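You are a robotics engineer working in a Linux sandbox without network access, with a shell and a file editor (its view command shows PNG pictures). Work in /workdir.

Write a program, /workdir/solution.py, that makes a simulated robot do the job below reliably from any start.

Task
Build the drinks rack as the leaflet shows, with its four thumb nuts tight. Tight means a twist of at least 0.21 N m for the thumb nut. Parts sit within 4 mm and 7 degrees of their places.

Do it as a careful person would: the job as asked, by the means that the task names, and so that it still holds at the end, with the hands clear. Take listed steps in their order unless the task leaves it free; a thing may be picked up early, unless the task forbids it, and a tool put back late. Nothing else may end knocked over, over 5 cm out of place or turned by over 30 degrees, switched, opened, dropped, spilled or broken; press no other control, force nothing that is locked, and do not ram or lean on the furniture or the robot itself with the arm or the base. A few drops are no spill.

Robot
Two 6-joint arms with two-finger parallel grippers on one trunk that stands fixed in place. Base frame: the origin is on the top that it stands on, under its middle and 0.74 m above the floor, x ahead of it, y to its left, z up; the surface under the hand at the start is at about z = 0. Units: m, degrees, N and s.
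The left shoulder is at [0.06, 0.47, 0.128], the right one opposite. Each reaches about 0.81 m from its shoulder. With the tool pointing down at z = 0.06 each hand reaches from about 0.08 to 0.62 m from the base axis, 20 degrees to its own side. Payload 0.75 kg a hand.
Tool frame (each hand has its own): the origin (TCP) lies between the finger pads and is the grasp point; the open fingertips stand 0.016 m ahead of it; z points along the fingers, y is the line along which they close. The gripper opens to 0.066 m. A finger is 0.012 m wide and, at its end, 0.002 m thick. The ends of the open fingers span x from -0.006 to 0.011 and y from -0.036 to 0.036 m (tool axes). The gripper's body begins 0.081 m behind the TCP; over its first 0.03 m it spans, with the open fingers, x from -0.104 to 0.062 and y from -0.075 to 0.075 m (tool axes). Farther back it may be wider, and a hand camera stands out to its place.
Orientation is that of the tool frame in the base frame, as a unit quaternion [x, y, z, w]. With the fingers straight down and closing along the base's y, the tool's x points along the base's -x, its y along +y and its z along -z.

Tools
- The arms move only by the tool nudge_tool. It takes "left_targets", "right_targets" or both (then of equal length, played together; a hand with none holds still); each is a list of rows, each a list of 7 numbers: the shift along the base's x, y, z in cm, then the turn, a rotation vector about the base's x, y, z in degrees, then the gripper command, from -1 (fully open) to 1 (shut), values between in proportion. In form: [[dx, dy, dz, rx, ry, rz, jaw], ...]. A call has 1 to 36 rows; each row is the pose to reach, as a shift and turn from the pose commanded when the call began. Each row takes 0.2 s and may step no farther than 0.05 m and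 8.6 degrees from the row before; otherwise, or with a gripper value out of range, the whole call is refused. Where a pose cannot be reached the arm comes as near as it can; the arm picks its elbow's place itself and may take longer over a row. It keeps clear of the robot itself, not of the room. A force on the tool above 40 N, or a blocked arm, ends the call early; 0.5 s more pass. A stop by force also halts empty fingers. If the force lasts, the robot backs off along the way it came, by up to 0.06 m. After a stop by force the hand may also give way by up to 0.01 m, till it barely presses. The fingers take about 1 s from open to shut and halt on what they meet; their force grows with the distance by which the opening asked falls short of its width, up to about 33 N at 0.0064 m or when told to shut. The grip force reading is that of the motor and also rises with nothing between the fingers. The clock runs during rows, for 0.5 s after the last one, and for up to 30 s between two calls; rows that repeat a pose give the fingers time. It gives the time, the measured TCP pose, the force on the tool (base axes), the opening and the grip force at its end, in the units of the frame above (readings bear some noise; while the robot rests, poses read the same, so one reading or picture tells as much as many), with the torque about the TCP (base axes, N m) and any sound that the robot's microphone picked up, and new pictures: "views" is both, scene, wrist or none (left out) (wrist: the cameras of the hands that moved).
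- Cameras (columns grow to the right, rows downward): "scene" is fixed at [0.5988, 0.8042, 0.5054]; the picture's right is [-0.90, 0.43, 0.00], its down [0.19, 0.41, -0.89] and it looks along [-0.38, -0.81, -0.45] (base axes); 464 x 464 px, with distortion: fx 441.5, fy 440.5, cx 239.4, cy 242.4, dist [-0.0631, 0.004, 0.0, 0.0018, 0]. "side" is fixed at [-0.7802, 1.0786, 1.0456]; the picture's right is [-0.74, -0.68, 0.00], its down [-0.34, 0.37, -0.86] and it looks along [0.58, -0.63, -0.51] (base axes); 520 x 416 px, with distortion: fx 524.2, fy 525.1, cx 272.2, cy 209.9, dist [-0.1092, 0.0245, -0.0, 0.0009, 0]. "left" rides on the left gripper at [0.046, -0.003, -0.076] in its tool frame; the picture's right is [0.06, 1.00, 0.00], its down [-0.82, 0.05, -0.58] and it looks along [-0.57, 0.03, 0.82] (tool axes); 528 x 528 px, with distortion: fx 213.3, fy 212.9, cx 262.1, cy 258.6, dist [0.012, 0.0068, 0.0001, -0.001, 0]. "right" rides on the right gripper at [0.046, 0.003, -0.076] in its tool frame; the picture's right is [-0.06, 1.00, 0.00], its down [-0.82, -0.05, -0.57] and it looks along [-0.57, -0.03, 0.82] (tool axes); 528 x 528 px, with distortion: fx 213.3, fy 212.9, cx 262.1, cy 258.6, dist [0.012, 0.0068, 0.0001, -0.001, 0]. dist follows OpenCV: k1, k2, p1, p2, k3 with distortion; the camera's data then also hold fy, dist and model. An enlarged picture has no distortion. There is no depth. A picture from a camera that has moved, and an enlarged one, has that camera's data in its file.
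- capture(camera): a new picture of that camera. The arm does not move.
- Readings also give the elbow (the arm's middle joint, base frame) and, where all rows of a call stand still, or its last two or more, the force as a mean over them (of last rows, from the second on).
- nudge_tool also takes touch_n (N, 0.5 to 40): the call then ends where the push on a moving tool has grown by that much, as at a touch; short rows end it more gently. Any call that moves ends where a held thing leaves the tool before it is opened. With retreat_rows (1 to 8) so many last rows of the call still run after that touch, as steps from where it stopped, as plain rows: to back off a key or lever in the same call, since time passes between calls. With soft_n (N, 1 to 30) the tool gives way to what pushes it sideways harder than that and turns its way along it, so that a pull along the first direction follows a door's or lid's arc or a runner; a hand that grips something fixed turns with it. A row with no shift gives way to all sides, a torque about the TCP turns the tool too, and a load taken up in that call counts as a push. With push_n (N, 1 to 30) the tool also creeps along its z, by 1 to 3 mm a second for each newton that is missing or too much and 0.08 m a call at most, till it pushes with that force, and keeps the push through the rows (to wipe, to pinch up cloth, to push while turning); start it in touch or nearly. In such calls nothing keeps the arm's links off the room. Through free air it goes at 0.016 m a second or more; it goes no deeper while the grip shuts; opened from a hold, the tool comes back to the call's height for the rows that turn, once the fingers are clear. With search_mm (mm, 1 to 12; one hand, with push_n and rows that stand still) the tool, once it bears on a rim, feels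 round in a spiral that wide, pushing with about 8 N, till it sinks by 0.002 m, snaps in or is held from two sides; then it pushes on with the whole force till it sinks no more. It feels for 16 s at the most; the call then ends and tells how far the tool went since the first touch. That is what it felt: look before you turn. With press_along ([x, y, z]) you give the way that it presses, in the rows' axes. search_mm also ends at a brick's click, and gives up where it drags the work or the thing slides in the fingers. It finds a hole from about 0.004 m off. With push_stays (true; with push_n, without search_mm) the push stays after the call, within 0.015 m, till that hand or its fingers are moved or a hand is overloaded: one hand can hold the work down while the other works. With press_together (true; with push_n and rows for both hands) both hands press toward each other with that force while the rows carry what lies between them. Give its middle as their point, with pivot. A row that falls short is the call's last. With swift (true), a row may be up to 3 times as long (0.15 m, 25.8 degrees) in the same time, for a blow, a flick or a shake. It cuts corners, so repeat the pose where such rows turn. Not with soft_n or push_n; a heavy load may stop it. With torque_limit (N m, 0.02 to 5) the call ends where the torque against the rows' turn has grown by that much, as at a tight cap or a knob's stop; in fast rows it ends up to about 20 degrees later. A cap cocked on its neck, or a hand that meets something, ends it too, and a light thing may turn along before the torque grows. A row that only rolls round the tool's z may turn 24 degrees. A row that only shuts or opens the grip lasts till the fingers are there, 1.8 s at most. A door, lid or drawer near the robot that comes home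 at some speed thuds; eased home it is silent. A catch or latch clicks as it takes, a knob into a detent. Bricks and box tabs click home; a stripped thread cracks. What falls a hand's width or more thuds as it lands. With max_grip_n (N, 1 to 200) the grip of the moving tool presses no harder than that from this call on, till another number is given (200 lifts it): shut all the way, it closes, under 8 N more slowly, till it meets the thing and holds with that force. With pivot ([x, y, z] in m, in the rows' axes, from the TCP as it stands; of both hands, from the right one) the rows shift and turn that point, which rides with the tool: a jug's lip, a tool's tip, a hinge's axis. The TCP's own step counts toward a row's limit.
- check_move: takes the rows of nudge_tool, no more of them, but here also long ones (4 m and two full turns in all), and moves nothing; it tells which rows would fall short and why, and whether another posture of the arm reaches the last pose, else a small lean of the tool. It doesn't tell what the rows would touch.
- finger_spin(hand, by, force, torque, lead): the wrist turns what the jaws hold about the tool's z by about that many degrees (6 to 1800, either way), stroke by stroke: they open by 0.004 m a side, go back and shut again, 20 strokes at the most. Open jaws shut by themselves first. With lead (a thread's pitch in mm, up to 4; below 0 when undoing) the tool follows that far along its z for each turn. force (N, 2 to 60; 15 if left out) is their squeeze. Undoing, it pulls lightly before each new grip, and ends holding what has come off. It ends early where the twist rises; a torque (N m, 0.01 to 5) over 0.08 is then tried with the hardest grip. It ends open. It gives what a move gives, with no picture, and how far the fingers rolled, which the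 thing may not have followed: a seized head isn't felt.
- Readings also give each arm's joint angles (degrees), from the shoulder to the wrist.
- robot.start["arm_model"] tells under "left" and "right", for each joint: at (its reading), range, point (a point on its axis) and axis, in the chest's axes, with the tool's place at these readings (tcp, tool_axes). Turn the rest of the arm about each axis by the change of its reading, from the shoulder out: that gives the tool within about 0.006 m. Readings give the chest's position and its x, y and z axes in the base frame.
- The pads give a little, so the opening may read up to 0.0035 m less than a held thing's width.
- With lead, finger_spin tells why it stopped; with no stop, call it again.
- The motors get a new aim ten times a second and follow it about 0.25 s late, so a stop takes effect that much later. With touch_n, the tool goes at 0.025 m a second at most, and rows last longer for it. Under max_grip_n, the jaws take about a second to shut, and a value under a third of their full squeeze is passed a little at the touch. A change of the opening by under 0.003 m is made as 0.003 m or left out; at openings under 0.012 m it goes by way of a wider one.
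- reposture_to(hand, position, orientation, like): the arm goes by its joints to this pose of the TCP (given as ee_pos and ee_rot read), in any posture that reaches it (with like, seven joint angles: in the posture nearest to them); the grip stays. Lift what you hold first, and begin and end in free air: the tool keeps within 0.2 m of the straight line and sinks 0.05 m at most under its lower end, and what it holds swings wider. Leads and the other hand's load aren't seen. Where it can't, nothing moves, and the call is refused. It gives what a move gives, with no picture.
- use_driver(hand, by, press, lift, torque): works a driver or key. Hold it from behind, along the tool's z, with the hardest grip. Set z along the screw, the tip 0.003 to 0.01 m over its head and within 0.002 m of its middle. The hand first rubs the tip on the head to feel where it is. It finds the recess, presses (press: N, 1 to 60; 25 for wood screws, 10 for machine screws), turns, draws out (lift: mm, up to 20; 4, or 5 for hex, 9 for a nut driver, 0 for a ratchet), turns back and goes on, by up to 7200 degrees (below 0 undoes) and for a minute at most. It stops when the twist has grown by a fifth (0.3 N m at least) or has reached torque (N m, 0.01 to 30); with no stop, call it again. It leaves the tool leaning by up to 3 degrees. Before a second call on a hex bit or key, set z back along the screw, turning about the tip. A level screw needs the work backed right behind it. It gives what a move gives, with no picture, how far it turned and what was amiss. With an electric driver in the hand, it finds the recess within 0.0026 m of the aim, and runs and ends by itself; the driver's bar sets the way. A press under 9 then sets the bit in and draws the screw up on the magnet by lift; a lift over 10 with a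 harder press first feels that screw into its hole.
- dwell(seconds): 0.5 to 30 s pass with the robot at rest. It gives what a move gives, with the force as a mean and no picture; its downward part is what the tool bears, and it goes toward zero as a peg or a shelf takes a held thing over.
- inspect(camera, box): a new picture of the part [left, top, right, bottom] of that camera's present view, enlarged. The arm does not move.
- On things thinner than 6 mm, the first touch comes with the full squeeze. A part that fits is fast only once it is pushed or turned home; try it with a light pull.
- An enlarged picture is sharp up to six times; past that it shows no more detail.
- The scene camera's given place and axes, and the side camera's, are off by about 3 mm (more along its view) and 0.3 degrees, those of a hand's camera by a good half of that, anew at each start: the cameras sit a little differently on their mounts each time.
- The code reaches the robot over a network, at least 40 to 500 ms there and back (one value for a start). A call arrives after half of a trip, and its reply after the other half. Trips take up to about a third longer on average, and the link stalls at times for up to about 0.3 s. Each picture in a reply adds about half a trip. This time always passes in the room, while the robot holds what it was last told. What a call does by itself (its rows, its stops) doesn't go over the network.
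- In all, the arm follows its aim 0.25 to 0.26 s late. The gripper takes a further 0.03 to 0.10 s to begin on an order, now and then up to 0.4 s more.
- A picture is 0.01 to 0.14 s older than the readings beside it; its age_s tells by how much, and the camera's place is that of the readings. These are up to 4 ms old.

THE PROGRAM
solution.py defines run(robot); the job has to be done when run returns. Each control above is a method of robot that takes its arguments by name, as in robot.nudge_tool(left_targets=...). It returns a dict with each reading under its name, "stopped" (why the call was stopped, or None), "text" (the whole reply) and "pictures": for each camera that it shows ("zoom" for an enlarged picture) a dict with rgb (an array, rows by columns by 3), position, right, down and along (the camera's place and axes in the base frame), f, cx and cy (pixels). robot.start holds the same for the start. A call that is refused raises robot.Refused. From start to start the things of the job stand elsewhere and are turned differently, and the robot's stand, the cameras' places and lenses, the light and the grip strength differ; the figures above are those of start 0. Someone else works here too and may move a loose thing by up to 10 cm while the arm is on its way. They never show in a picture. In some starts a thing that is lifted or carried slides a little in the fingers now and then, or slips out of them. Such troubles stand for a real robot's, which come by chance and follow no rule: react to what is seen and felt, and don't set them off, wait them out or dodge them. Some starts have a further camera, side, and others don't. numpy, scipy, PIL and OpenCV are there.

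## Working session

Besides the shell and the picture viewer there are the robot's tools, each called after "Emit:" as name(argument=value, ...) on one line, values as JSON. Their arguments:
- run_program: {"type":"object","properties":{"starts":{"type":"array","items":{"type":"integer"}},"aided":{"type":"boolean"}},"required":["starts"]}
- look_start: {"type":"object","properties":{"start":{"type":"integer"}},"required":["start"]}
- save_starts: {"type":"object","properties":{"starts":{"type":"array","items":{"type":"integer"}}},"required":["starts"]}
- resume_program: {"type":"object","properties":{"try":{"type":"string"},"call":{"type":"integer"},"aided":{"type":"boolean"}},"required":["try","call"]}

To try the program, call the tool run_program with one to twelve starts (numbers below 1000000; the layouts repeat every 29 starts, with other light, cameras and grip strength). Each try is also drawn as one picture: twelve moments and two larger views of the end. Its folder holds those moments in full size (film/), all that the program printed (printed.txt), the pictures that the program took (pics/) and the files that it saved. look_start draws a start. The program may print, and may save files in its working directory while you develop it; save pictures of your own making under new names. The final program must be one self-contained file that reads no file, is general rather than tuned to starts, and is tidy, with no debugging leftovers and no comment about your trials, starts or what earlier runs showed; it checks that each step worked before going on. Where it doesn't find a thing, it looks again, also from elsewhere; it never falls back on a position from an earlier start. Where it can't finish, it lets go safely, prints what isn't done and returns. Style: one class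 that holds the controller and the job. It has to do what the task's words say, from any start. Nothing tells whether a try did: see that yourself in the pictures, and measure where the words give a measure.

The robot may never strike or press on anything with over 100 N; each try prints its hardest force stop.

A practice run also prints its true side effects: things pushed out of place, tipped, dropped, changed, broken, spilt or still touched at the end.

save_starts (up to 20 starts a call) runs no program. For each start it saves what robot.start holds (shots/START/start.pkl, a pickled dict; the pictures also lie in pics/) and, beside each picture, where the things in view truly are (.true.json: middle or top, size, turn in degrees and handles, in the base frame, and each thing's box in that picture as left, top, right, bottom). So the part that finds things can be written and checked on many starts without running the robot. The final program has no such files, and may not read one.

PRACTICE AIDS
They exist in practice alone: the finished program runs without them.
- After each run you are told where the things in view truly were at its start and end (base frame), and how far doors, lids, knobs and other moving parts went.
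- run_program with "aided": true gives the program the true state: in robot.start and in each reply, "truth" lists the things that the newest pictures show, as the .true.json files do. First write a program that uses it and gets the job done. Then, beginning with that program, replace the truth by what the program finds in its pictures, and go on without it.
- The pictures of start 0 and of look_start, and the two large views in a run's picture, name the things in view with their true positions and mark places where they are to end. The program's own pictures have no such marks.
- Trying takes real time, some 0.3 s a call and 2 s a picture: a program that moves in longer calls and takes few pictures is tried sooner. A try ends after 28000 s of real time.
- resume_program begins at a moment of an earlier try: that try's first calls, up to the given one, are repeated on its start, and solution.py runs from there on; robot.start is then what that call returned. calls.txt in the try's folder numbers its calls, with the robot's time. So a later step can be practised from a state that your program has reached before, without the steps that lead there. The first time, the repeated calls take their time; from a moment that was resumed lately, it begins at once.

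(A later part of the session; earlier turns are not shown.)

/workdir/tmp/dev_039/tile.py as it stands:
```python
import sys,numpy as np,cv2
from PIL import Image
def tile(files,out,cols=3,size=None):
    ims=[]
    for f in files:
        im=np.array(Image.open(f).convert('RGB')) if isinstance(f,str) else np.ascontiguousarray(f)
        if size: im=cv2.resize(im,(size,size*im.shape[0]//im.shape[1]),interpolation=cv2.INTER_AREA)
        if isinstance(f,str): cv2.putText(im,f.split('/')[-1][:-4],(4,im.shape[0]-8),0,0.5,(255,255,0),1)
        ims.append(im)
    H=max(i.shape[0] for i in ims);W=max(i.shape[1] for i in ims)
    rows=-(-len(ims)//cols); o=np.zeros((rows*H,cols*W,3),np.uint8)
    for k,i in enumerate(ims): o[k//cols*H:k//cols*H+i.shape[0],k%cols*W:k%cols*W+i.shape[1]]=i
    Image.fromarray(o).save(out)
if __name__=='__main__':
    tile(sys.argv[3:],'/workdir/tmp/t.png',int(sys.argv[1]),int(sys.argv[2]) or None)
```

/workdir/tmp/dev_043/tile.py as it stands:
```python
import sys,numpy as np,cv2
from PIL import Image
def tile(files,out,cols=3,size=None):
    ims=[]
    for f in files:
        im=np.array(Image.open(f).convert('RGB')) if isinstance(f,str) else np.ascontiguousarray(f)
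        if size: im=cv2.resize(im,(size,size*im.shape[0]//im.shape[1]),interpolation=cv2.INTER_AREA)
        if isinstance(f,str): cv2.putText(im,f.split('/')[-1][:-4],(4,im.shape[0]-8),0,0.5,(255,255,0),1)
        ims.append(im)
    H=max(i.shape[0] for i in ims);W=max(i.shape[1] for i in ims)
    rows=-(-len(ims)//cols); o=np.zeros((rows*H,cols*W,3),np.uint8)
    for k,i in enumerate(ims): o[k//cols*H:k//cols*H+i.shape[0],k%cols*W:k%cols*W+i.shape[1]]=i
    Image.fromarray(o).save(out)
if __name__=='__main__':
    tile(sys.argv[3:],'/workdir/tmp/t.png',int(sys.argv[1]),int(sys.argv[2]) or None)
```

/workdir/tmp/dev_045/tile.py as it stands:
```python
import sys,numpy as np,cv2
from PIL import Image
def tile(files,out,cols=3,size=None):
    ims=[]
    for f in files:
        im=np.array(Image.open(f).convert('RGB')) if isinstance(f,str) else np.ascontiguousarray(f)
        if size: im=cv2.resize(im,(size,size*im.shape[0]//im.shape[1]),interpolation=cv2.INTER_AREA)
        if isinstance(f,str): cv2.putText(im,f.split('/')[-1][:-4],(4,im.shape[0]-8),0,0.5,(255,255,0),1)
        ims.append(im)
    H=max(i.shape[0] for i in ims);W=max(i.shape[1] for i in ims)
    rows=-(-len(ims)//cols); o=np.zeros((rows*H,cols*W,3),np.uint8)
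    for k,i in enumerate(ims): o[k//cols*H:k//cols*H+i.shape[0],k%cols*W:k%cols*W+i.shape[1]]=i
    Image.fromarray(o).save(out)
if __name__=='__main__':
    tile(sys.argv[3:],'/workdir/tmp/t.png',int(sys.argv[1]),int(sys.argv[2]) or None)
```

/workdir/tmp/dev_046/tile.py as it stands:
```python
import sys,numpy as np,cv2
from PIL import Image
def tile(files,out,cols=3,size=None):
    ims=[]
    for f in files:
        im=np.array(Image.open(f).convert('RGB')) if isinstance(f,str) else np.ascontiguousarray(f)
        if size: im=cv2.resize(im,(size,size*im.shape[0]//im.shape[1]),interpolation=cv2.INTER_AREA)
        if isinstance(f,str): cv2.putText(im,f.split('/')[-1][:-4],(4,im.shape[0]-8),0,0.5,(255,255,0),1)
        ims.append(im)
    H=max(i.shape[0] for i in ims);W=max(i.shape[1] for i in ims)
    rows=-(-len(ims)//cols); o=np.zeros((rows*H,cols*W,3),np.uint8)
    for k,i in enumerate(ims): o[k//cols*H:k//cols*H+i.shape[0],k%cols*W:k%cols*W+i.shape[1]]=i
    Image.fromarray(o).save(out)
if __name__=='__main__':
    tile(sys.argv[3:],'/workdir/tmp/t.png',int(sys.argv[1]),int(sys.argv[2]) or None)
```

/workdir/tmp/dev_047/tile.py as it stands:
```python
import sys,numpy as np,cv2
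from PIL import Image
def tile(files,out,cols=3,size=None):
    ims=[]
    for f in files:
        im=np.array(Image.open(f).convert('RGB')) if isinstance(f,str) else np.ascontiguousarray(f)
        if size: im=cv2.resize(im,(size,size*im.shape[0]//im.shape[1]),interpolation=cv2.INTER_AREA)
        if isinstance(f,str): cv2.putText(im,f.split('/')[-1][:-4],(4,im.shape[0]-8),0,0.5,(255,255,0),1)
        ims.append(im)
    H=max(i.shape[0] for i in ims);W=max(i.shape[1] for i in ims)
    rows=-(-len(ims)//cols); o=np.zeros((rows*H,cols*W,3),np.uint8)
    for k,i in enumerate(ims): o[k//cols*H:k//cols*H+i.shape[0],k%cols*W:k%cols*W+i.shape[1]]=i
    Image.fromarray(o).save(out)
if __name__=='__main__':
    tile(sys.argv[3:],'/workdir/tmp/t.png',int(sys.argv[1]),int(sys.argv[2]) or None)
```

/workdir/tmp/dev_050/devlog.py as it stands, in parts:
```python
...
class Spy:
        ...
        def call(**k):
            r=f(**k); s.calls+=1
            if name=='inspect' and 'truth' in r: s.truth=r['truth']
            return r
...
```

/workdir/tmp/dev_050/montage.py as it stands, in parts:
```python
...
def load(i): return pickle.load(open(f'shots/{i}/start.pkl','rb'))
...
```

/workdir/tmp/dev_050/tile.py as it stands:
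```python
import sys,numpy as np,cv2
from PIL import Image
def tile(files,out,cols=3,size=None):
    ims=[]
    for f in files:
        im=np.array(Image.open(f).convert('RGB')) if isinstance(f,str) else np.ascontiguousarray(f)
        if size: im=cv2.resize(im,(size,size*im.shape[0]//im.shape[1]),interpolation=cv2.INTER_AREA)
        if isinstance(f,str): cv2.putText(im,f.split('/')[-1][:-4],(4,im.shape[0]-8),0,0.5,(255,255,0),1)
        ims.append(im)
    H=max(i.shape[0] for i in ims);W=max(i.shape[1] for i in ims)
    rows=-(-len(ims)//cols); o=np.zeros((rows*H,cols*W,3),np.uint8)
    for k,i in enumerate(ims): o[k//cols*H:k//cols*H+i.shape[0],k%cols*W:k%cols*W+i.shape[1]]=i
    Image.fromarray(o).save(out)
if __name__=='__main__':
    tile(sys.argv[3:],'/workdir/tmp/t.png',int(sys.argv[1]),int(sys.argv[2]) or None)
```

Emit:
run_program(starts=[216,217,218,219,220,221,222,223,224,225,226,227])

```text
start 216: the program ran to its end; ended at 2199 s after 1296 calls; force stops 0; side effects: none; picture: runs/050_start216/film.png
truly, at the start (base frame, m): upper deck middle [0.365, 0.28, 0.015], turned 0.0 degrees; rack post middle [0.495, -0.253, 0.091], turned -90.0 degrees; bay divider middle [0.295, -0.262, 0.033], turned -90.0 degrees; rack post middle [0.495, -0.311, 0.091], turned -90.0 degrees; bay divider middle [0.295, -0.314, 0.033], turned -90.0 degrees; rack post middle [0.495, -0.369, 0.091], turned -90.0 degrees; bay divider middle [0.295, -0.366, 0.033], turned -90.0 degrees; rack post middle [0.495, -0.427, 0.091], turned -90.0 degrees; bay divider middle [0.295, -0.418, 0.033], turned -90.0 degrees; red bay tag middle [0.146, 0.105, 0.015], turned 108.0 degrees; orange bay tag middle [0.154, 0.004, 0.015], turned 2.0 degrees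; yellow bay tag middle [0.191, -0.319, 0.015], turned 177.0 degrees; green bay tag middle [0.24, 0.055, 0.015], turned 12.0 degrees; blue bay tag middle [0.493, -0.176, 0.015], turned -45.0 degrees; purple bay tag middle [0.189, -0.111, 0.015], turned 37.0 degrees; drinks sign middle [0.405, -0.34, 0.038], turned -90.0 degrees
truly, at the end (base frame, m): upper deck middle [0.361, -0.015, 0.169], turned -90.0 degrees; rack post middle [0.304, 0.13, 0.101], turned 0.0 degrees; bay divider middle [0.363, 0.028, 0.197], turned 90.0 degrees; rack post middle [0.416, 0.13, 0.101], turned 89.0 degrees; bay divider middle [0.363, -0.058, 0.197], turned -90.0 degrees; rack post middle [0.303, -0.16, 0.101], turned -2.0 degrees; bay divider middle [0.361, -0.057, 0.043], turned -90.0 degrees; rack post middle [0.416, -0.16, 0.101], turned -91.0 degrees; bay divider middle [0.362, 0.028, 0.043], turned -90.0 degrees; red bay tag middle [0.298, 0.072, 0.187], turned 90.0 degrees; orange bay tag middle [0.298, -0.015, 0.187], turned 90.0 degrees; yellow bay tag middle [0.298, -0.1, 0.187], turned -90.0 degrees; green bay tag middle [0.297, 0.072, 0.033], turned -90.0 degrees; purple bay tag middle [0.297, -0.101, 0.033], turned 90.0 degrees; drinks sign middle [0.428, -0.015, 0.202], turned -90.0 degrees; thumb nut middle [0.303, -0.16, 0.179], turned -150.0 degrees
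Trying again: the nut is not where it was.
The rack is built.

start 217: the program ran to its end; ended at 2601 s after 1462 calls; force stops 0; side effects: none; picture: runs/050_start217/film.png
truly, at the start (base frame, m): upper deck middle [0.36, 0.289, 0.015], turned -1.0 degrees; rack post middle [0.495, -0.253, 0.091], turned -90.0 degrees; bay divider middle [0.295, -0.262, 0.033], turned -90.0 degrees; rack post middle [0.495, -0.311, 0.091], turned -90.0 degrees; bay divider middle [0.295, -0.314, 0.033], turned -90.0 degrees; rack post middle [0.495, -0.369, 0.091], turned -90.0 degrees; bay divider middle [0.295, -0.366, 0.033], turned -90.0 degrees; rack post middle [0.495, -0.427, 0.091], turned -90.0 degrees; bay divider middle [0.295, -0.418, 0.033], turned -90.0 degrees; red bay tag middle [0.502, -0.068, 0.015], turned 110.0 degrees; orange bay tag middle [0.494, -0.138, 0.015], turned -176.0 degrees; yellow bay tag middle [0.239, -0.111, 0.015], turned -100.0 degrees; green bay tag middle [0.233, 0.064, 0.015], turned -121.0 degrees; blue bay tag middle [0.161, -0.163, 0.015], turned -7.0 degrees; purple bay tag middle [0.23, -0.171, 0.015], turned 28.0 degrees; drinks sign middle [0.405, -0.34, 0.038], turned -90.0 degrees
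truly, at the end (base frame, m): upper deck middle [0.36, -0.016, 0.169], turned -90.0 degrees; rack post middle [0.416, 0.13, 0.101], turned -1.0 degrees; bay divider middle [0.361, 0.028, 0.197], turned 90.0 degrees; rack post middle [0.304, -0.16, 0.101], turned -2.0 degrees; bay divider middle [0.361, -0.056, 0.197], turned -90.0 degrees; rack post middle [0.304, 0.13, 0.101], turned -1.0 degrees; bay divider middle [0.362, -0.057, 0.043], turned -90.0 degrees; rack post middle [0.416, -0.16, 0.101], turned -92.0 degrees; bay divider middle [0.363, 0.028, 0.043], turned -90.0 degrees; red bay tag middle [0.297, 0.07, 0.187], turned -90.0 degrees; orange bay tag middle [0.297, -0.016, 0.187], turned -90.0 degrees; yellow bay tag middle [0.297, -0.102, 0.187], turned 90.0 degrees; green bay tag middle [0.297, 0.072, 0.033], turned -90.0 degrees; blue bay tag middle [0.297, -0.014, 0.033], turned 90.0 degrees; purple bay tag middle [0.297, -0.1, 0.033], turned 90.0 degrees; drinks sign middle [0.423, -0.016, 0.202], turned -90.0 degrees
Trying again: the nut is not where it was.
The rack is built.

start 218: the program ran to its end; ended at 2354 s after 1288 calls; force stops 0; side effects: none; picture: runs/050_start218/film.png
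truly, at the start (base frame, m): upper deck middle [0.321, 0.238, 0.015], turned 0.0 degrees; rack post middle [0.445, -0.303, 0.091], turned -90.0 degrees; bay divider middle [0.245, -0.312, 0.033], turned -90.0 degrees; rack post middle [0.445, -0.361, 0.091], turned -90.0 degrees; bay divider middle [0.245, -0.364, 0.033], turned -90.0 degrees; rack post middle [0.445, -0.419, 0.091], turned -90.0 degrees; bay divider middle [0.245, -0.416, 0.033], turned -90.0 degrees; rack post middle [0.445, -0.477, 0.091], turned -90.0 degrees; bay divider middle [0.245, -0.468, 0.033], turned -90.0 degrees; red bay tag middle [0.108, 0.027, 0.015], turned -92.0 degrees; orange bay tag middle [0.084, -0.312, 0.015], turned 161.0 degrees; yellow bay tag middle [0.127, -0.078, 0.015], turned -87.0 degrees; green bay tag middle [0.189, -0.086, 0.015], turned -104.0 degrees; blue bay tag middle [0.195, 0.07, 0.015], turned 59.0 degrees; purple bay tag middle [0.435, -0.239, 0.015], turned -102.0 degrees; drinks sign middle [0.355, -0.39, 0.038], turned -90.0 degrees
truly, at the end (base frame, m): upper deck middle [0.311, -0.065, 0.169], turned -90.0 degrees; rack post middle [0.254, -0.21, 0.101], turned -2.0 degrees; bay divider middle [0.312, -0.108, 0.197], turned -90.0 degrees; rack post middle [0.366, -0.21, 0.101], turned -91.0 degrees; bay divider middle [0.313, -0.023, 0.197], turned -90.0 degrees; rack post middle [0.255, 0.08, 0.101], turned 0.0 degrees; bay divider middle [0.312, -0.108, 0.043], turned -90.0 degrees; rack post middle [0.366, 0.08, 0.101], turned -1.0 degrees; bay divider middle [0.312, -0.022, 0.043], turned -90.0 degrees; red bay tag middle [0.249, 0.021, 0.187], turned -90.0 degrees; orange bay tag middle [0.248, -0.066, 0.187], turned -90.0 degrees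; yellow bay tag middle [0.248, -0.151, 0.187], turned -90.0 degrees; green bay tag middle [0.247, 0.021, 0.033], turned -90.0 degrees; blue bay tag middle [0.247, -0.064, 0.033], turned 90.0 degrees; purple bay tag middle [0.247, -0.151, 0.033], turned -90.0 degrees; drinks sign middle [0.375, -0.066, 0.202], turned -90.0 degrees
The rack is built.

start 219: the program ran to its end; ended at 2319 s after 1393 calls; force stops 0; side effects: none; picture: runs/050_start219/film.png
truly, at the start (base frame, m): upper deck middle [0.369, 0.243, 0.015], turned 2.0 degrees; rack post middle [0.495, -0.303, 0.091], turned -90.0 degrees; bay divider middle [0.295, -0.312, 0.033], turned -90.0 degrees; rack post middle [0.495, -0.361, 0.091], turned -90.0 degrees; bay divider middle [0.295, -0.364, 0.033], turned -90.0 degrees; rack post middle [0.495, -0.419, 0.091], turned -90.0 degrees; bay divider middle [0.295, -0.416, 0.033], turned -90.0 degrees; rack post middle [0.495, -0.477, 0.091], turned -90.0 degrees; bay divider middle [0.295, -0.468, 0.033], turned -90.0 degrees; red bay tag middle [0.476, 0.065, 0.015], turned -175.0 degrees; orange bay tag middle [0.132, 0.155, 0.015], turned 176.0 degrees; yellow bay tag middle [0.476, -0.09, 0.015], turned -25.0 degrees; green bay tag middle [0.254, 0.401, 0.015], turned 76.0 degrees; blue bay tag middle [0.142, -0.091, 0.015], turned -96.0 degrees; purple bay tag middle [0.17, -0.348, 0.015], turned 49.0 degrees; drinks sign middle [0.405, -0.39, 0.038], turned -90.0 degrees
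truly, at the end (base frame, m): upper deck middle [0.361, -0.065, 0.169], turned -90.0 degrees; rack post middle [0.304, -0.21, 0.101], turned -2.0 degrees; bay divider middle [0.363, -0.022, 0.197], turned -90.0 degrees; rack post middle [0.416, -0.21, 0.101], turned -90.0 degrees; bay divider middle [0.363, -0.108, 0.197], turned -90.0 degrees; rack post middle [0.416, 0.08, 0.101], turned -90.0 degrees; bay divider middle [0.361, -0.108, 0.043], turned -90.0 degrees; rack post middle [0.304, 0.081, 0.101], turned 0.0 degrees; bay divider middle [0.361, -0.022, 0.043], turned -90.0 degrees; red bay tag middle [0.298, 0.021, 0.187], turned 90.0 degrees; orange bay tag middle [0.298, -0.064, 0.187], turned -90.0 degrees; yellow bay tag middle [0.298, -0.151, 0.187], turned 90.0 degrees; green bay tag middle [0.296, 0.021, 0.033], turned 90.0 degrees; blue bay tag middle [0.296, -0.065, 0.033], turned -90.0 degrees; purple bay tag middle [0.296, -0.151, 0.033], turned 90.0 degrees; drinks sign middle [0.426, -0.065, 0.202], turned -90.0 degrees
The rack is built.

start 220: the program ran to its end; ended at 2173 s after 1279 calls; force stops 0; side effects: none; picture: runs/050_start220/film.png
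truly, at the start (base frame, m): upper deck middle [0.394, 0.322, 0.015], turned -5.0 degrees; rack post middle [0.495, -0.253, 0.091], turned -90.0 degrees; bay divider middle [0.295, -0.262, 0.033], turned -90.0 degrees; rack post middle [0.495, -0.311, 0.091], turned -90.0 degrees; bay divider middle [0.295, -0.314, 0.033], turned -90.0 degrees; rack post middle [0.495, -0.369, 0.091], turned -90.0 degrees; bay divider middle [0.295, -0.366, 0.033], turned -90.0 degrees; rack post middle [0.495, -0.427, 0.091], turned -90.0 degrees; bay divider middle [0.295, -0.418, 0.033], turned -90.0 degrees; red bay tag middle [0.217, -0.377, 0.015], turned -36.0 degrees; orange bay tag middle [0.123, -0.001, 0.015], turned -8.0 degrees; yellow bay tag middle [0.087, 0.059, 0.015], turned 157.0 degrees; green bay tag middle [0.24, -0.074, 0.015], turned -163.0 degrees; blue bay tag middle [0.229, 0.008, 0.015], turned 82.0 degrees; purple bay tag middle [0.157, 0.064, 0.015], turned -75.0 degrees; drinks sign middle [0.405, -0.34, 0.038], turned -90.0 degrees
truly, at the end (base frame, m): upper deck middle [0.36, -0.015, 0.169], turned -90.0 degrees; rack post middle [0.304, 0.13, 0.101], turned -2.0 degrees; bay divider middle [0.362, 0.029, 0.197], turned 90.0 degrees; rack post middle [0.416, 0.13, 0.101], turned 88.0 degrees; bay divider middle [0.361, -0.058, 0.197], turned -90.0 degrees; rack post middle [0.304, -0.16, 0.101], turned -2.0 degrees; bay divider middle [0.362, -0.058, 0.043], turned -90.0 degrees; rack post middle [0.416, -0.16, 0.101], turned -92.0 degrees; bay divider middle [0.362, 0.028, 0.043], turned -90.0 degrees; red bay tag middle [0.298, 0.071, 0.187], turned -90.0 degrees; orange bay tag middle [0.297, -0.015, 0.187], turned -90.0 degrees;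 yellow bay tag middle [0.297, -0.1, 0.187], turned 90.0 degrees; green bay tag middle [0.297, 0.071, 0.033], turned -90.0 degrees; blue bay tag middle [0.297, -0.014, 0.033], turned 90.0 degrees; purple bay tag middle [0.297, -0.1, 0.033], turned -90.0 degrees; drinks sign middle [0.424, -0.016, 0.202], turned -90.0 degrees
The rack is built.

start 221: the program ran to its end; ended at 2273 s after 1395 calls; force stops 0; side effects: none; picture: runs/050_start221/film.png
truly, at the start (base frame, m): upper deck middle [0.353, 0.228, 0.015], turned 1.0 degrees; rack post middle [0.495, -0.303, 0.091], turned -90.0 degrees; bay divider middle [0.295, -0.312, 0.033], turned -90.0 degrees; rack post middle [0.495, -0.361, 0.091], turned -90.0 degrees; bay divider middle [0.295, -0.364, 0.033], turned -90.0 degrees; rack post middle [0.495, -0.419, 0.091], turned -90.0 degrees; bay divider middle [0.295, -0.416, 0.033], turned -90.0 degrees; rack post middle [0.495, -0.477, 0.091], turned -90.0 degrees; bay divider middle [0.295, -0.468, 0.033], turned -90.0 degrees; red bay tag middle [0.169, -0.16, 0.015], turned 32.0 degrees; orange bay tag middle [0.214, -0.201, 0.015], turned -105.0 degrees; yellow bay tag middle [0.477, 0.038, 0.015], turned 0.0 degrees; green bay tag middle [0.495, -0.138, 0.015], turned 148.0 degrees; blue bay tag middle [0.198, -0.462, 0.015], turned 124.0 degrees; purple bay tag middle [0.147, -0.234, 0.015], turned -58.0 degrees; drinks sign middle [0.405, -0.39, 0.038], turned -90.0 degrees
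truly, at the end (base frame, m): upper deck middle [0.361, -0.064, 0.169], turned -90.0 degrees; rack post middle [0.416, 0.08, 0.101], turned 88.0 degrees; bay divider middle [0.363, -0.105, 0.197], turned -90.0 degrees; rack post middle [0.304, -0.21, 0.101], turned -2.0 degrees; bay divider middle [0.363, -0.021, 0.197], turned 90.0 degrees; rack post middle [0.416, -0.21, 0.101], turned -92.0 degrees; bay divider middle [0.361, -0.108, 0.043], turned -90.0 degrees; rack post middle [0.304, 0.08, 0.101], turned -1.0 degrees; bay divider middle [0.362, -0.022, 0.043], turned -90.0 degrees; red bay tag middle [0.298, 0.021, 0.187], turned 90.0 degrees; orange bay tag middle [0.298, -0.065, 0.187], turned -90.0 degrees; yellow bay tag middle [0.298, -0.151, 0.187], turned -90.0 degrees; green bay tag middle [0.297, 0.021, 0.033], turned -90.0 degrees; blue bay tag middle [0.297, -0.065, 0.033], turned 90.0 degrees; purple bay tag middle [0.297, -0.151, 0.033], turned -90.0 degrees; drinks sign middle [0.425, -0.065, 0.202], turned -90.0 degrees
The rack is built.

start 222: the program ran to its end; ended at 2119 s after 1319 calls; force stops 0; side effects: none; picture: runs/050_start222/film.png
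truly, at the start (base frame, m): upper deck middle [0.358, 0.274, 0.015], turned -179.0 degrees; rack post middle [0.495, -0.253, 0.091], turned -90.0 degrees; bay divider middle [0.295, -0.262, 0.033], turned -90.0 degrees; rack post middle [0.495, -0.311, 0.091], turned -90.0 degrees; bay divider middle [0.295, -0.314, 0.033], turned -90.0 degrees; rack post middle [0.495, -0.369, 0.091], turned -90.0 degrees; bay divider middle [0.295, -0.366, 0.033], turned -90.0 degrees; rack post middle [0.495, -0.427, 0.091], turned -90.0 degrees; bay divider middle [0.295, -0.418, 0.033], turned -90.0 degrees; red bay tag middle [0.285, -0.203, 0.015], turned -120.0 degrees; orange bay tag middle [0.175, 0.017, 0.015], turned -151.0 degrees; yellow bay tag middle [0.158, 0.097, 0.015], turned 154.0 degrees; green bay tag middle [0.498, 0.062, 0.015], turned 112.0 degrees; blue bay tag middle [0.203, -0.179, 0.015], turned -153.0 degrees; purple bay tag middle [0.249, -0.13, 0.015], turned -128.0 degrees; drinks sign middle [0.405, -0.34, 0.038], turned -90.0 degrees
truly, at the end (base frame, m): upper deck middle [0.361, -0.014, 0.169], turned -90.0 degrees; rack post middle [0.305, 0.131, 0.101], turned 0.0 degrees; bay divider middle [0.363, 0.029, 0.197], turned 90.0 degrees; rack post middle [0.416, 0.13, 0.101], turned 90.0 degrees; bay divider middle [0.363, -0.057, 0.197], turned -89.0 degrees; rack post middle [0.304, -0.16, 0.101], turned -2.0 degrees; bay divider middle [0.362, -0.058, 0.043], turned -90.0 degrees; rack post middle [0.416, -0.16, 0.101], turned -92.0 degrees; bay divider middle [0.362, 0.028, 0.043], turned -90.0 degrees; red bay tag middle [0.298, 0.072, 0.187], turned -90.0 degrees; orange bay tag middle [0.298, -0.014, 0.187], turned -90.0 degrees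; yellow bay tag middle [0.297, -0.1, 0.187], turned 90.0 degrees; green bay tag middle [0.297, 0.072, 0.033], turned 90.0 degrees; blue bay tag middle [0.297, -0.014, 0.033], turned -90.0 degrees; purple bay tag middle [0.296, -0.1, 0.033], turned -90.0 degrees; drinks sign middle [0.425, -0.014, 0.202], turned -90.0 degrees
The rack is built.

start 223: the program ran to its end; ended at 2245 s after 1329 calls; force stops 0; side effects: none; picture: runs/050_start223/film.png
truly, at the start (base frame, m): upper deck middle [0.361, 0.284, 0.015], turned 0.0 degrees; rack post middle [0.495, -0.253, 0.091], turned -90.0 degrees; bay divider middle [0.295, -0.262, 0.033], turned -90.0 degrees; rack post middle [0.495, -0.311, 0.091], turned -90.0 degrees; bay divider middle [0.295, -0.314, 0.033], turned -90.0 degrees; rack post middle [0.495, -0.369, 0.091], turned -90.0 degrees; bay divider middle [0.295, -0.366, 0.033], turned -90.0 degrees; rack post middle [0.495, -0.427, 0.091], turned -90.0 degrees; bay divider middle [0.295, -0.418, 0.033], turned -90.0 degrees; red bay tag middle [0.233, -0.119, 0.015], turned 117.0 degrees; orange bay tag middle [0.042, -0.109, 0.015], turned 91.0 degrees; yellow bay tag middle [0.154, -0.228, 0.015], turned 34.0 degrees; green bay tag middle [0.173, 0.127, 0.015], turned -46.0 degrees; blue bay tag middle [0.192, 0.011, 0.015], turned -88.0 degrees; purple bay tag middle [0.472, -0.136, 0.015], turned -68.0 degrees; drinks sign middle [0.405, -0.34, 0.038], turned -90.0 degrees
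truly, at the end (base frame, m): upper deck middle [0.361, -0.013, 0.169], turned -90.0 degrees; rack post middle [0.416, 0.13, 0.101], turned -1.0 degrees; bay divider middle [0.362, 0.03, 0.197], turned 90.0 degrees; rack post middle [0.304, 0.131, 0.101], turned 0.0 degrees; bay divider middle [0.362, -0.054, 0.197], turned -90.0 degrees; rack post middle [0.304, -0.16, 0.101], turned -2.0 degrees; bay divider middle [0.361, -0.058, 0.043], turned -90.0 degrees; rack post middle [0.415, -0.16, 0.101], turned -92.0 degrees; bay divider middle [0.362, 0.028, 0.043], turned -90.0 degrees; red bay tag middle [0.297, 0.073, 0.187], turned 90.0 degrees; orange bay tag middle [0.298, -0.013, 0.187], turned 90.0 degrees; yellow bay tag middle [0.297, -0.1, 0.187], turned 90.0 degrees; green bay tag middle [0.296, 0.072, 0.033], turned -90.0 degrees; blue bay tag middle [0.296, -0.014, 0.033], turned -90.0 degrees; purple bay tag middle [0.296, -0.101, 0.033], turned -90.0 degrees; drinks sign middle [0.424, -0.014, 0.202], turned -90.0 degrees
Trying again: the nut is not where it was.
The rack is built.

start 224: the program ran to its end; ended at 2096 s after 1311 calls; force stops 0; side effects: none; picture: runs/050_start224/film.png
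truly, at the start (base frame, m): upper deck middle [0.365, 0.23, 0.015], turned 0.0 degrees; rack post middle [0.495, -0.303, 0.091], turned -90.0 degrees; bay divider middle [0.295, -0.312, 0.033], turned -90.0 degrees; rack post middle [0.495, -0.361, 0.091], turned -90.0 degrees; bay divider middle [0.295, -0.364, 0.033], turned -90.0 degrees; rack post middle [0.495, -0.419, 0.091], turned -90.0 degrees; bay divider middle [0.295, -0.416, 0.033], turned -90.0 degrees; rack post middle [0.495, -0.477, 0.091], turned -90.0 degrees; bay divider middle [0.295, -0.468, 0.033], turned -90.0 degrees; red bay tag middle [0.218, -0.373, 0.015], turned 120.0 degrees; orange bay tag middle [0.075, -0.148, 0.015], turned 147.0 degrees; yellow bay tag middle [0.215, 0.122, 0.015], turned -29.0 degrees; green bay tag middle [0.117, 0.104, 0.015], turned 47.0 degrees; blue bay tag middle [0.094, -0.284, 0.015], turned -28.0 degrees; purple bay tag middle [0.452, -0.257, 0.015], turned 42.0 degrees; drinks sign middle [0.405, -0.39, 0.038], turned -90.0 degrees
truly, at the end (base frame, m): upper deck middle [0.36, -0.065, 0.169], turned -90.0 degrees; rack post middle [0.416, 0.08, 0.101], turned -1.0 degrees; bay divider middle [0.362, -0.022, 0.197], turned -90.0 degrees; rack post middle [0.304, -0.21, 0.101], turned -92.0 degrees; bay divider middle [0.362, -0.108, 0.197], turned -90.0 degrees; rack post middle [0.416, -0.21, 0.101], turned -91.0 degrees; bay divider middle [0.361, -0.108, 0.043], turned -90.0 degrees; rack post middle [0.304, 0.08, 0.101], turned -1.0 degrees; bay divider middle [0.362, -0.021, 0.043], turned -90.0 degrees; red bay tag middle [0.297, 0.022, 0.187], turned -90.0 degrees; orange bay tag middle [0.298, -0.065, 0.187], turned 90.0 degrees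; yellow bay tag middle [0.297, -0.151, 0.187], turned -90.0 degrees; green bay tag middle [0.297, 0.022, 0.033], turned 90.0 degrees; blue bay tag middle [0.297, -0.064, 0.033], turned -90.0 degrees; purple bay tag middle [0.297, -0.15, 0.033], turned -90.0 degrees; drinks sign middle [0.424, -0.065, 0.202], turned -90.0 degrees
The rack is built.

start 225: the program ran to its end; ended at 2562 s after 1339 calls; force stops 0; side effects: none; picture: runs/050_start225/film.png
truly, at the start (base frame, m): upper deck middle [0.364, 0.296, 0.015], turned 3.0 degrees; rack post middle [0.445, -0.253, 0.091], turned -90.0 degrees; bay divider middle [0.245, -0.262, 0.033], turned -90.0 degrees; rack post middle [0.445, -0.311, 0.091], turned -90.0 degrees; bay divider middle [0.245, -0.314, 0.033], turned -90.0 degrees; rack post middle [0.445, -0.369, 0.091], turned -90.0 degrees; bay divider middle [0.245, -0.366, 0.033], turned -90.0 degrees; rack post middle [0.445, -0.427, 0.091], turned -90.0 degrees; bay divider middle [0.245, -0.418, 0.033], turned -90.0 degrees; red bay tag middle [0.431, 0.094, 0.015], turned 108.0 degrees; orange bay tag middle [0.085, 0.004, 0.015], turned 178.0 degrees; yellow bay tag middle [0.086, 0.16, 0.015], turned 126.0 degrees; green bay tag middle [0.115, -0.128, 0.015], turned -132.0 degrees; blue bay tag middle [0.015, -0.323, 0.015], turned -60.0 degrees; purple bay tag middle [0.18, 0.041, 0.015], turned 110.0 degrees; drinks sign middle [0.355, -0.34, 0.038], turned -90.0 degrees
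truly, at the end (base frame, m): upper deck middle [0.311, -0.015, 0.169], turned -90.0 degrees; rack post middle [0.366, 0.13, 0.101], turned -2.0 degrees; bay divider middle [0.312, 0.027, 0.197], turned -90.0 degrees; rack post middle [0.255, 0.131, 0.101], turned 0.0 degrees; bay divider middle [0.313, -0.058, 0.197], turned -90.0 degrees; rack post middle [0.254, -0.16, 0.101], turned -2.0 degrees; bay divider middle [0.312, -0.058, 0.043], turned -90.0 degrees; rack post middle [0.366, -0.16, 0.101], turned -92.0 degrees; bay divider middle [0.312, 0.03, 0.043], turned -90.0 degrees; red bay tag middle [0.248, 0.071, 0.187], turned 90.0 degrees; orange bay tag middle [0.248, -0.015, 0.187], turned -90.0 degrees; yellow bay tag middle [0.248, -0.101, 0.187], turned 90.0 degrees; green bay tag middle [0.247, 0.071, 0.033], turned -90.0 degrees; blue bay tag middle [0.247, -0.015, 0.033], turned -90.0 degrees; purple bay tag middle [0.247, -0.101, 0.033], turned 90.0 degrees; drinks sign middle [0.374, -0.015, 0.202], turned -90.0 degrees
The rack is built.

start 226: the program ran to its end; ended at 796 s after 423 calls; force stops 0; side effects: none; picture: runs/050_start226/film.png
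truly, at the start (base frame, m): upper deck middle [0.442, 0.311, 0.015], turned 0.0 degrees; rack post middle [0.495, -0.253, 0.091], turned -90.0 degrees; bay divider middle [0.295, -0.262, 0.033], turned -90.0 degrees; rack post middle [0.495, -0.311, 0.091], turned -90.0 degrees; bay divider middle [0.295, -0.314, 0.033], turned -90.0 degrees; rack post middle [0.495, -0.369, 0.091], turned -90.0 degrees; bay divider middle [0.295, -0.366, 0.033], turned -90.0 degrees; rack post middle [0.495, -0.427, 0.091], turned -90.0 degrees; bay divider middle [0.295, -0.418, 0.033], turned -90.0 degrees; red bay tag middle [0.197, -0.063, 0.015], turned 71.0 degrees; orange bay tag middle [0.128, 0.035, 0.015], turned 39.0 degrees; yellow bay tag middle [0.234, 0.386, 0.015], turned 0.0 degrees; green bay tag middle [0.246, 0.02, 0.015], turned 44.0 degrees; blue bay tag middle [0.147, -0.121, 0.015], turned 78.0 degrees; purple bay tag middle [0.482, -0.035, 0.015], turned 141.0 degrees; drinks sign middle [0.405, -0.34, 0.038], turned -90.0 degrees
truly, at the end (base frame, m): upper deck middle [0.442, 0.311, 0.015], turned 0.0 degrees; rack post middle [0.332, 0.087, 0.033], turned 156.0 degrees; bay divider middle [0.295, -0.262, 0.033], turned -90.0 degrees; rack post middle [0.416, 0.13, 0.101], turned 90.0 degrees; bay divider middle [0.295, -0.314, 0.033], turned -90.0 degrees; rack post middle [0.416, -0.16, 0.101], turned -91.0 degrees; bay divider middle [0.362, -0.058, 0.043], turned -90.0 degrees; rack post middle [0.304, 0.13, 0.101], turned -90.0 degrees; bay divider middle [0.362, 0.026, 0.043], turned -90.0 degrees; red bay tag middle [0.197, -0.063, 0.015], turned 71.0 degrees; orange bay tag middle [0.128, 0.035, 0.015], turned 39.0 degrees; yellow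 bay tag middle [0.234, 0.386, 0.015], turned 0.0 degrees; green bay tag middle [0.291, 0.071, 0.033], turned 90.0 degrees; blue bay tag middle [0.297, -0.015, 0.033], turned 90.0 degrees; purple bay tag middle [0.297, -0.101, 0.033], turned 90.0 degrees; drinks sign middle [0.405, -0.34, 0.038], turned -90.0 degrees
Trying again: the post does not sit in its place.
Trying again: the post is out of reach.
Trying again: the post is out of reach.
Trying again: the post is out of reach.
Trying again: the post is out of reach.
Trying again: the post is out of reach.
Trying again: the post is out of reach.
Trying again: the post is out of reach.
Trying again: the post is out of reach.
Trying again: the post is out of reach.
Trying again: the post is out of reach.
Trying again: the post is out of reach.
Trying again: the post is out of reach.
Trying again: the post is out of reach.
Trying again: the post is out of reach.
Not done: post on the base, check on the base, deck on the base, nut on the deck, nut on the deck, nut on the deck, nut on the deck, sign on the deck, divider on the deck, divider on the deck, red tag on the deck, orange tag on the deck, yellow tag on the deck, check on the deck.

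start 227: the program ran to its end; ended at 2647 s after 1543 calls; force stops 0; side effects: none; picture: runs/050_start227/film.png
truly, at the start (base frame, m): upper deck middle [0.09, 0.261, 0.015], turned 172.0 degrees; rack post middle [0.445, -0.303, 0.091], turned -90.0 degrees; bay divider middle [0.245, -0.312, 0.033], turned -90.0 degrees; rack post middle [0.445, -0.361, 0.091], turned -90.0 degrees; bay divider middle [0.245, -0.364, 0.033], turned -90.0 degrees; rack post middle [0.445, -0.419, 0.091], turned -90.0 degrees; bay divider middle [0.245, -0.416, 0.033], turned -90.0 degrees; rack post middle [0.445, -0.477, 0.091], turned -90.0 degrees; bay divider middle [0.245, -0.468, 0.033], turned -90.0 degrees; red bay tag middle [0.424, -0.125, 0.015], turned -126.0 degrees; orange bay tag middle [0.311, 0.212, 0.015], turned -106.0 degrees; yellow bay tag middle [0.136, -0.168, 0.015], turned 150.0 degrees; green bay tag middle [0.31, 0.366, 0.015], turned -39.0 degrees; blue bay tag middle [0.45, -0.008, 0.015], turned 135.0 degrees; purple bay tag middle [0.126, -0.044, 0.015], turned -172.0 degrees; drinks sign middle [0.355, -0.39, 0.038], turned -90.0 degrees
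truly, at the end (base frame, m): upper deck middle [0.311, -0.065, 0.169], turned -90.0 degrees; rack post middle [0.253, -0.21, 0.101], turned -2.0 degrees; bay divider middle [0.312, -0.108, 0.197], turned -89.0 degrees; rack post middle [0.366, -0.21, 0.101], turned -90.0 degrees; bay divider middle [0.312, -0.022, 0.197], turned -90.0 degrees; rack post middle [0.254, 0.081, 0.101], turned 0.0 degrees; bay divider middle [0.311, -0.108, 0.043], turned -90.0 degrees; rack post middle [0.366, 0.08, 0.101], turned 0.0 degrees; bay divider middle [0.312, -0.022, 0.043], turned -90.0 degrees; red bay tag middle [0.247, 0.022, 0.187], turned -90.0 degrees; orange bay tag middle [0.248, -0.065, 0.187], turned -90.0 degrees; yellow bay tag middle [0.248, -0.151, 0.187], turned -90.0 degrees; green bay tag middle [0.247, 0.021, 0.033], turned -90.0 degrees; blue bay tag middle [0.246, -0.065, 0.033], turned 90.0 degrees; purple bay tag middle [0.246, -0.151, 0.033], turned -90.0 degrees; drinks sign middle [0.375, -0.064, 0.202], turned -90.0 degrees
Trying again: the red tag slipped out of the fingers.
Trying again: the yellow tag slipped out of the fingers.
The rack is built.
```

```bash
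cd /workdir; ls runs/050_start226 runs/050_start226/film; ls runs/050_start226/pics | tail -n 60 | tr '\n' ' '; tail -n 70 runs/050_start226/calls.txt | cut -c1-170
```

```text
runs/050_start226:
calls.txt
film
film.png
pics
printed.txt
solution.py

runs/050_start226/film:
00_0s.png
01_28s.png
02_74s.png
03_98s.png
04_131s.png
05_168s.png
06_242s.png
07_306s.png
08_389s.png
09_488s.png
10_687s.png
11_796s.png
374_zoom.json 374_zoom.png 376_zoom.json 376_zoom.png 379_zoom.json 379_zoom.png 380_zoom.json 380_zoom.png 383_zoom.json 383_zoom.png 386_zoom.json 386_zoom.png 388_zoom.json 388_zoom.png 391_zoom.json 391_zoom.png 394_zoom.json 394_zoom.png 396_zoom.json 396_zoom.png 398_zoom.json 398_zoom.png 400_zoom.json 400_zoom.png 401_zoom.json 401_zoom.png 405_zoom.json 405_zoom.png 406_zoom.json 406_zoom.png 408_zoom.json 408_zoom.png 411_zoom.json 411_zoom.png 421_zoom.json 421_zoom.png 424_zoom.json 424_zoom.png 425_zoom.json 425_zoom.png 431_zoom.json 431_zoom.png 432_zoom.json 432_zoom.png 436_zoom.json 436_zoom.png 438_zoom.json 438_zoom.png 452_zoom.json 452_zoom.png 454_zoom.json 454_zoom.png 455_zoom.json 455_zoom.png 461_zoom.json 461_zoom.png 462_zoom.json 462_zoom.png 466_zoom.json 466_zoom.png 354 636.9 s inspect
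355 642.5 s nudge_tool
356 642.7 s inspect
357 645.4 s inspect
358 651.3 s nudge_tool
359 656.0 s nudge_tool
360 656.2 s inspect
361 659.2 s inspect
362 663.1 s nudge_tool
363 663.3 s inspect
364 671.0 s nudge_tool
365 675.4 s nudge_tool
366 675.6 s inspect
367 678.0 s nudge_tool
368 679.1 s nudge_tool
369 680.0 s nudge_tool
370 680.9 s nudge_tool
371 681.8 s nudge_tool
372 683.8 s nudge_tool
373 685.5 s nudge_tool
374 686.8 s nudge_tool
375 687.0 s inspect
376 695.7 s nudge_tool
377 697.6 s nudge_tool
378 697.8 s inspect
379 698.2 s inspect
380 699.5 s nudge_tool
381 700.5 s nudge_tool
382 701.6 s nudge_tool
383 703.1 s nudge_tool
384 705.4 s nudge_tool
385 705.6 s inspect
386 706.1 s inspect
387 708.2 s nudge_tool
388 709.7 s nudge_tool
389 711.0 s nudge_tool
390 711.2 s inspect
391 718.1 s nudge_tool
392 718.3 s inspect
393 721.0 s nudge_tool
394 722.0 s nudge_tool
395 723.0 s nudge_tool
396 723.9 s nudge_tool
397 725.0 s nudge_tool
398 726.0 s nudge_tool
399 726.9 s nudge_tool
400 727.8 s nudge_tool
401 728.7 s nudge_tool
402 730.6 s nudge_tool
403 732.3 s nudge_tool
404 733.6 s nudge_tool
405 733.9 s inspect
406 738.3 s nudge_tool
407 738.5 s inspect
408 738.9 s inspect
409 741.3 s nudge_tool
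410 742.2 s nudge_tool
411 743.1 s nudge_tool
412 744.4 s nudge_tool
413 746.8 s nudge_tool
414 747.0 s inspect
415 747.4 s inspect
416 750.9 s nudge_tool
417 752.6 s nudge_tool
418 753.9 s nudge_tool
419 754.1 s inspect
420 759.1 s nudge_tool
421 760.6 s nudge_tool
422 761.9 s nudge_tool
423 796.2 s nudge_tool
```

View /workdir/runs/050_start226/film.png

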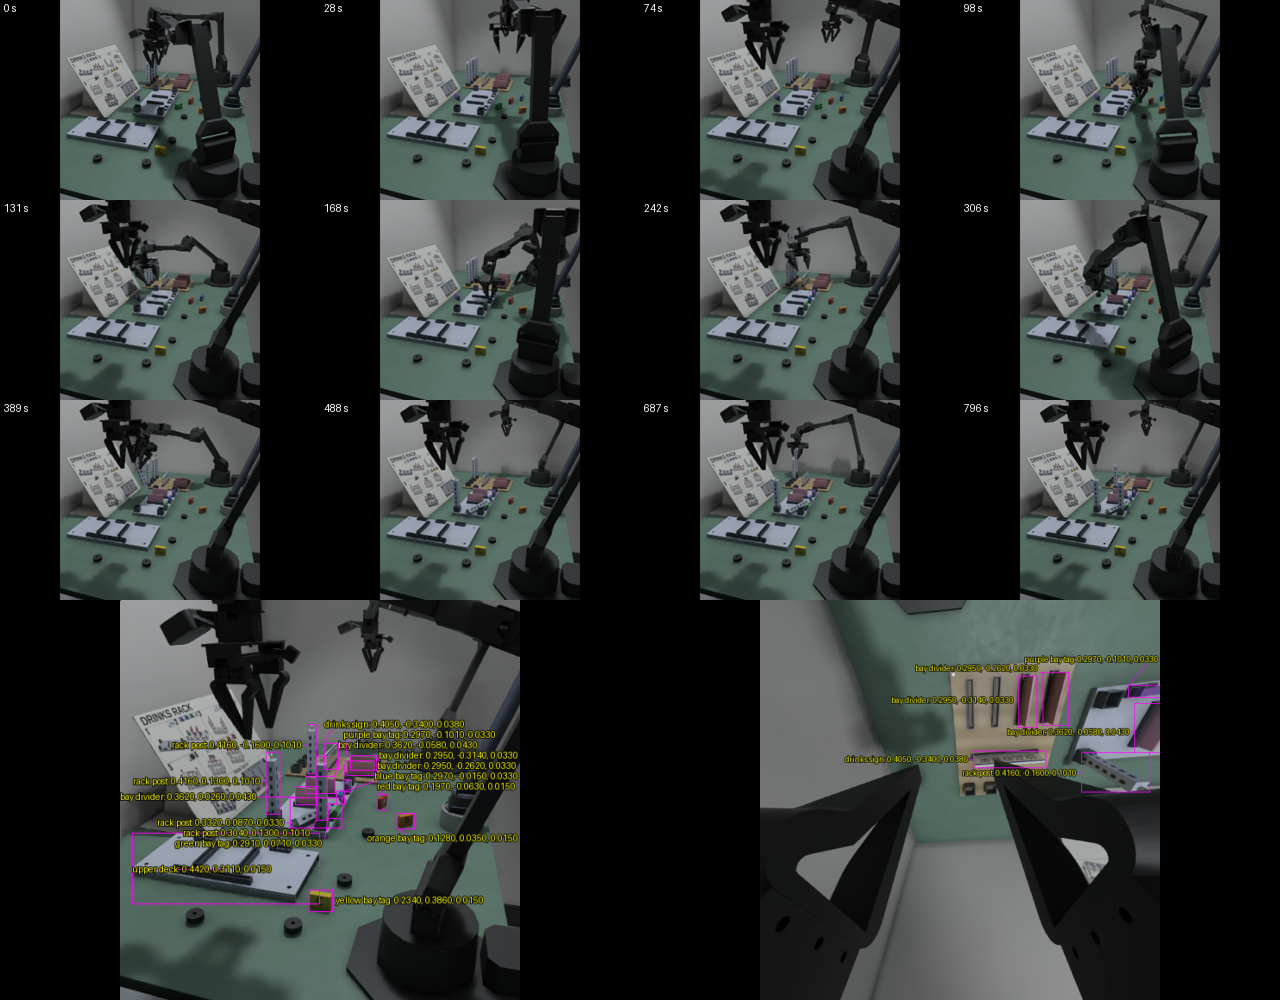

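```bash
cd /workdir; awk '$2>385 && $2<520' runs/050_start226/calls.txt | tr '\n' ';' | sed 's/nudge_tool/n/g; s/inspect/I/g; s/ s / /g'; echo; python3 - <<'E'
import json,glob
for f in sorted(glob.glob('runs/050_start226/pics/*_zoom.json')):
    j=json.load(open(f))
    n=int(f.split('/')[-1][:3])
    if n==374: print(j)
E
```

```text
244 388.6 n;245 391.1 n;246 391.3 I;247 391.6 I;248 392.7 n;249 393.6 n;250 394.7 n;251 396.0 n;252 396.9 n;253 397.8 n;254 398.8 n;255 399.9 n;256 400.8 n;257 401.7 n;258 402.6 n;259 404.0 n;260 406.4 n;261 406.5 I;262 406.9 I;263 409.1 n;264 410.6 n;265 411.9 n;266 412.1 I;267 417.8 n;268 418.1 I;269 420.3 n;270 421.4 n;271 422.3 n;272 423.2 n;273 424.1 n;274 426.1 n;275 427.8 n;276 429.1 n;277 429.3 I;278 436.2 n;279 436.4 I;280 436.9 I;281 439.4 n;282 440.4 n;283 441.4 n;284 442.8 n;285 443.8 n;286 444.7 n;287 445.6 n;288 447.0 n;289 447.9 n;290 448.8 n;291 449.7 n;292 451.0 n;293 453.3 n;294 453.5 I;295 453.9 I;296 454.8 I;297 457.9 n;298 459.4 n;299 460.7 n;300 460.9 I;301 466.7 n;302 470.6 n;303 470.8 I;304 475.3 n;305 481.1 n;306 481.2 I;307 487.6 n;308 491.5 n;309 491.7 I;310 496.6 n;311 501.6 n;312 501.8 I;313 507.9 n;314 512.0 n;315 512.2 I;316 516.2 n;317 516.4 I;
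{'position': [0.3565, 0.1705, 0.3263], 'right': [0.9888, 0.1365, -0.0593], 'down': [0.137, -0.6771, 0.723], 'along': [0.0585, -0.7231, -0.6883], 'f': 219.7, 'cx': 261.3, 'cy': 259.1, 'age_s': 0.036}
```

```bash
cd /workdir; cat > dev/pics.py <<'E'
"""pics.py run call... : file names of the pictures of those inspect calls"""
import sys,glob
run=sys.argv[1]; calls=[int(l.split()[0]) for l in open(f'/workdir/runs/{run}/calls.txt') if l.rstrip().endswith('inspect')]
files=sorted(glob.glob(f'/workdir/runs/{run}/pics/*_zoom.png'),key=lambda f:int(f.split('/')[-1].split('_')[0]))
print(len(calls),len(files),file=sys.stderr)
m=dict(zip(calls,files)); print(*[m[int(c)] for c in sys.argv[2:]])
E
python3 dev/tile.py 4 400 $(python3 dev/pics.py 050_start226 246 247 261 262 266 268 277 279 280 294 295 296)
```

```text
146 146
```

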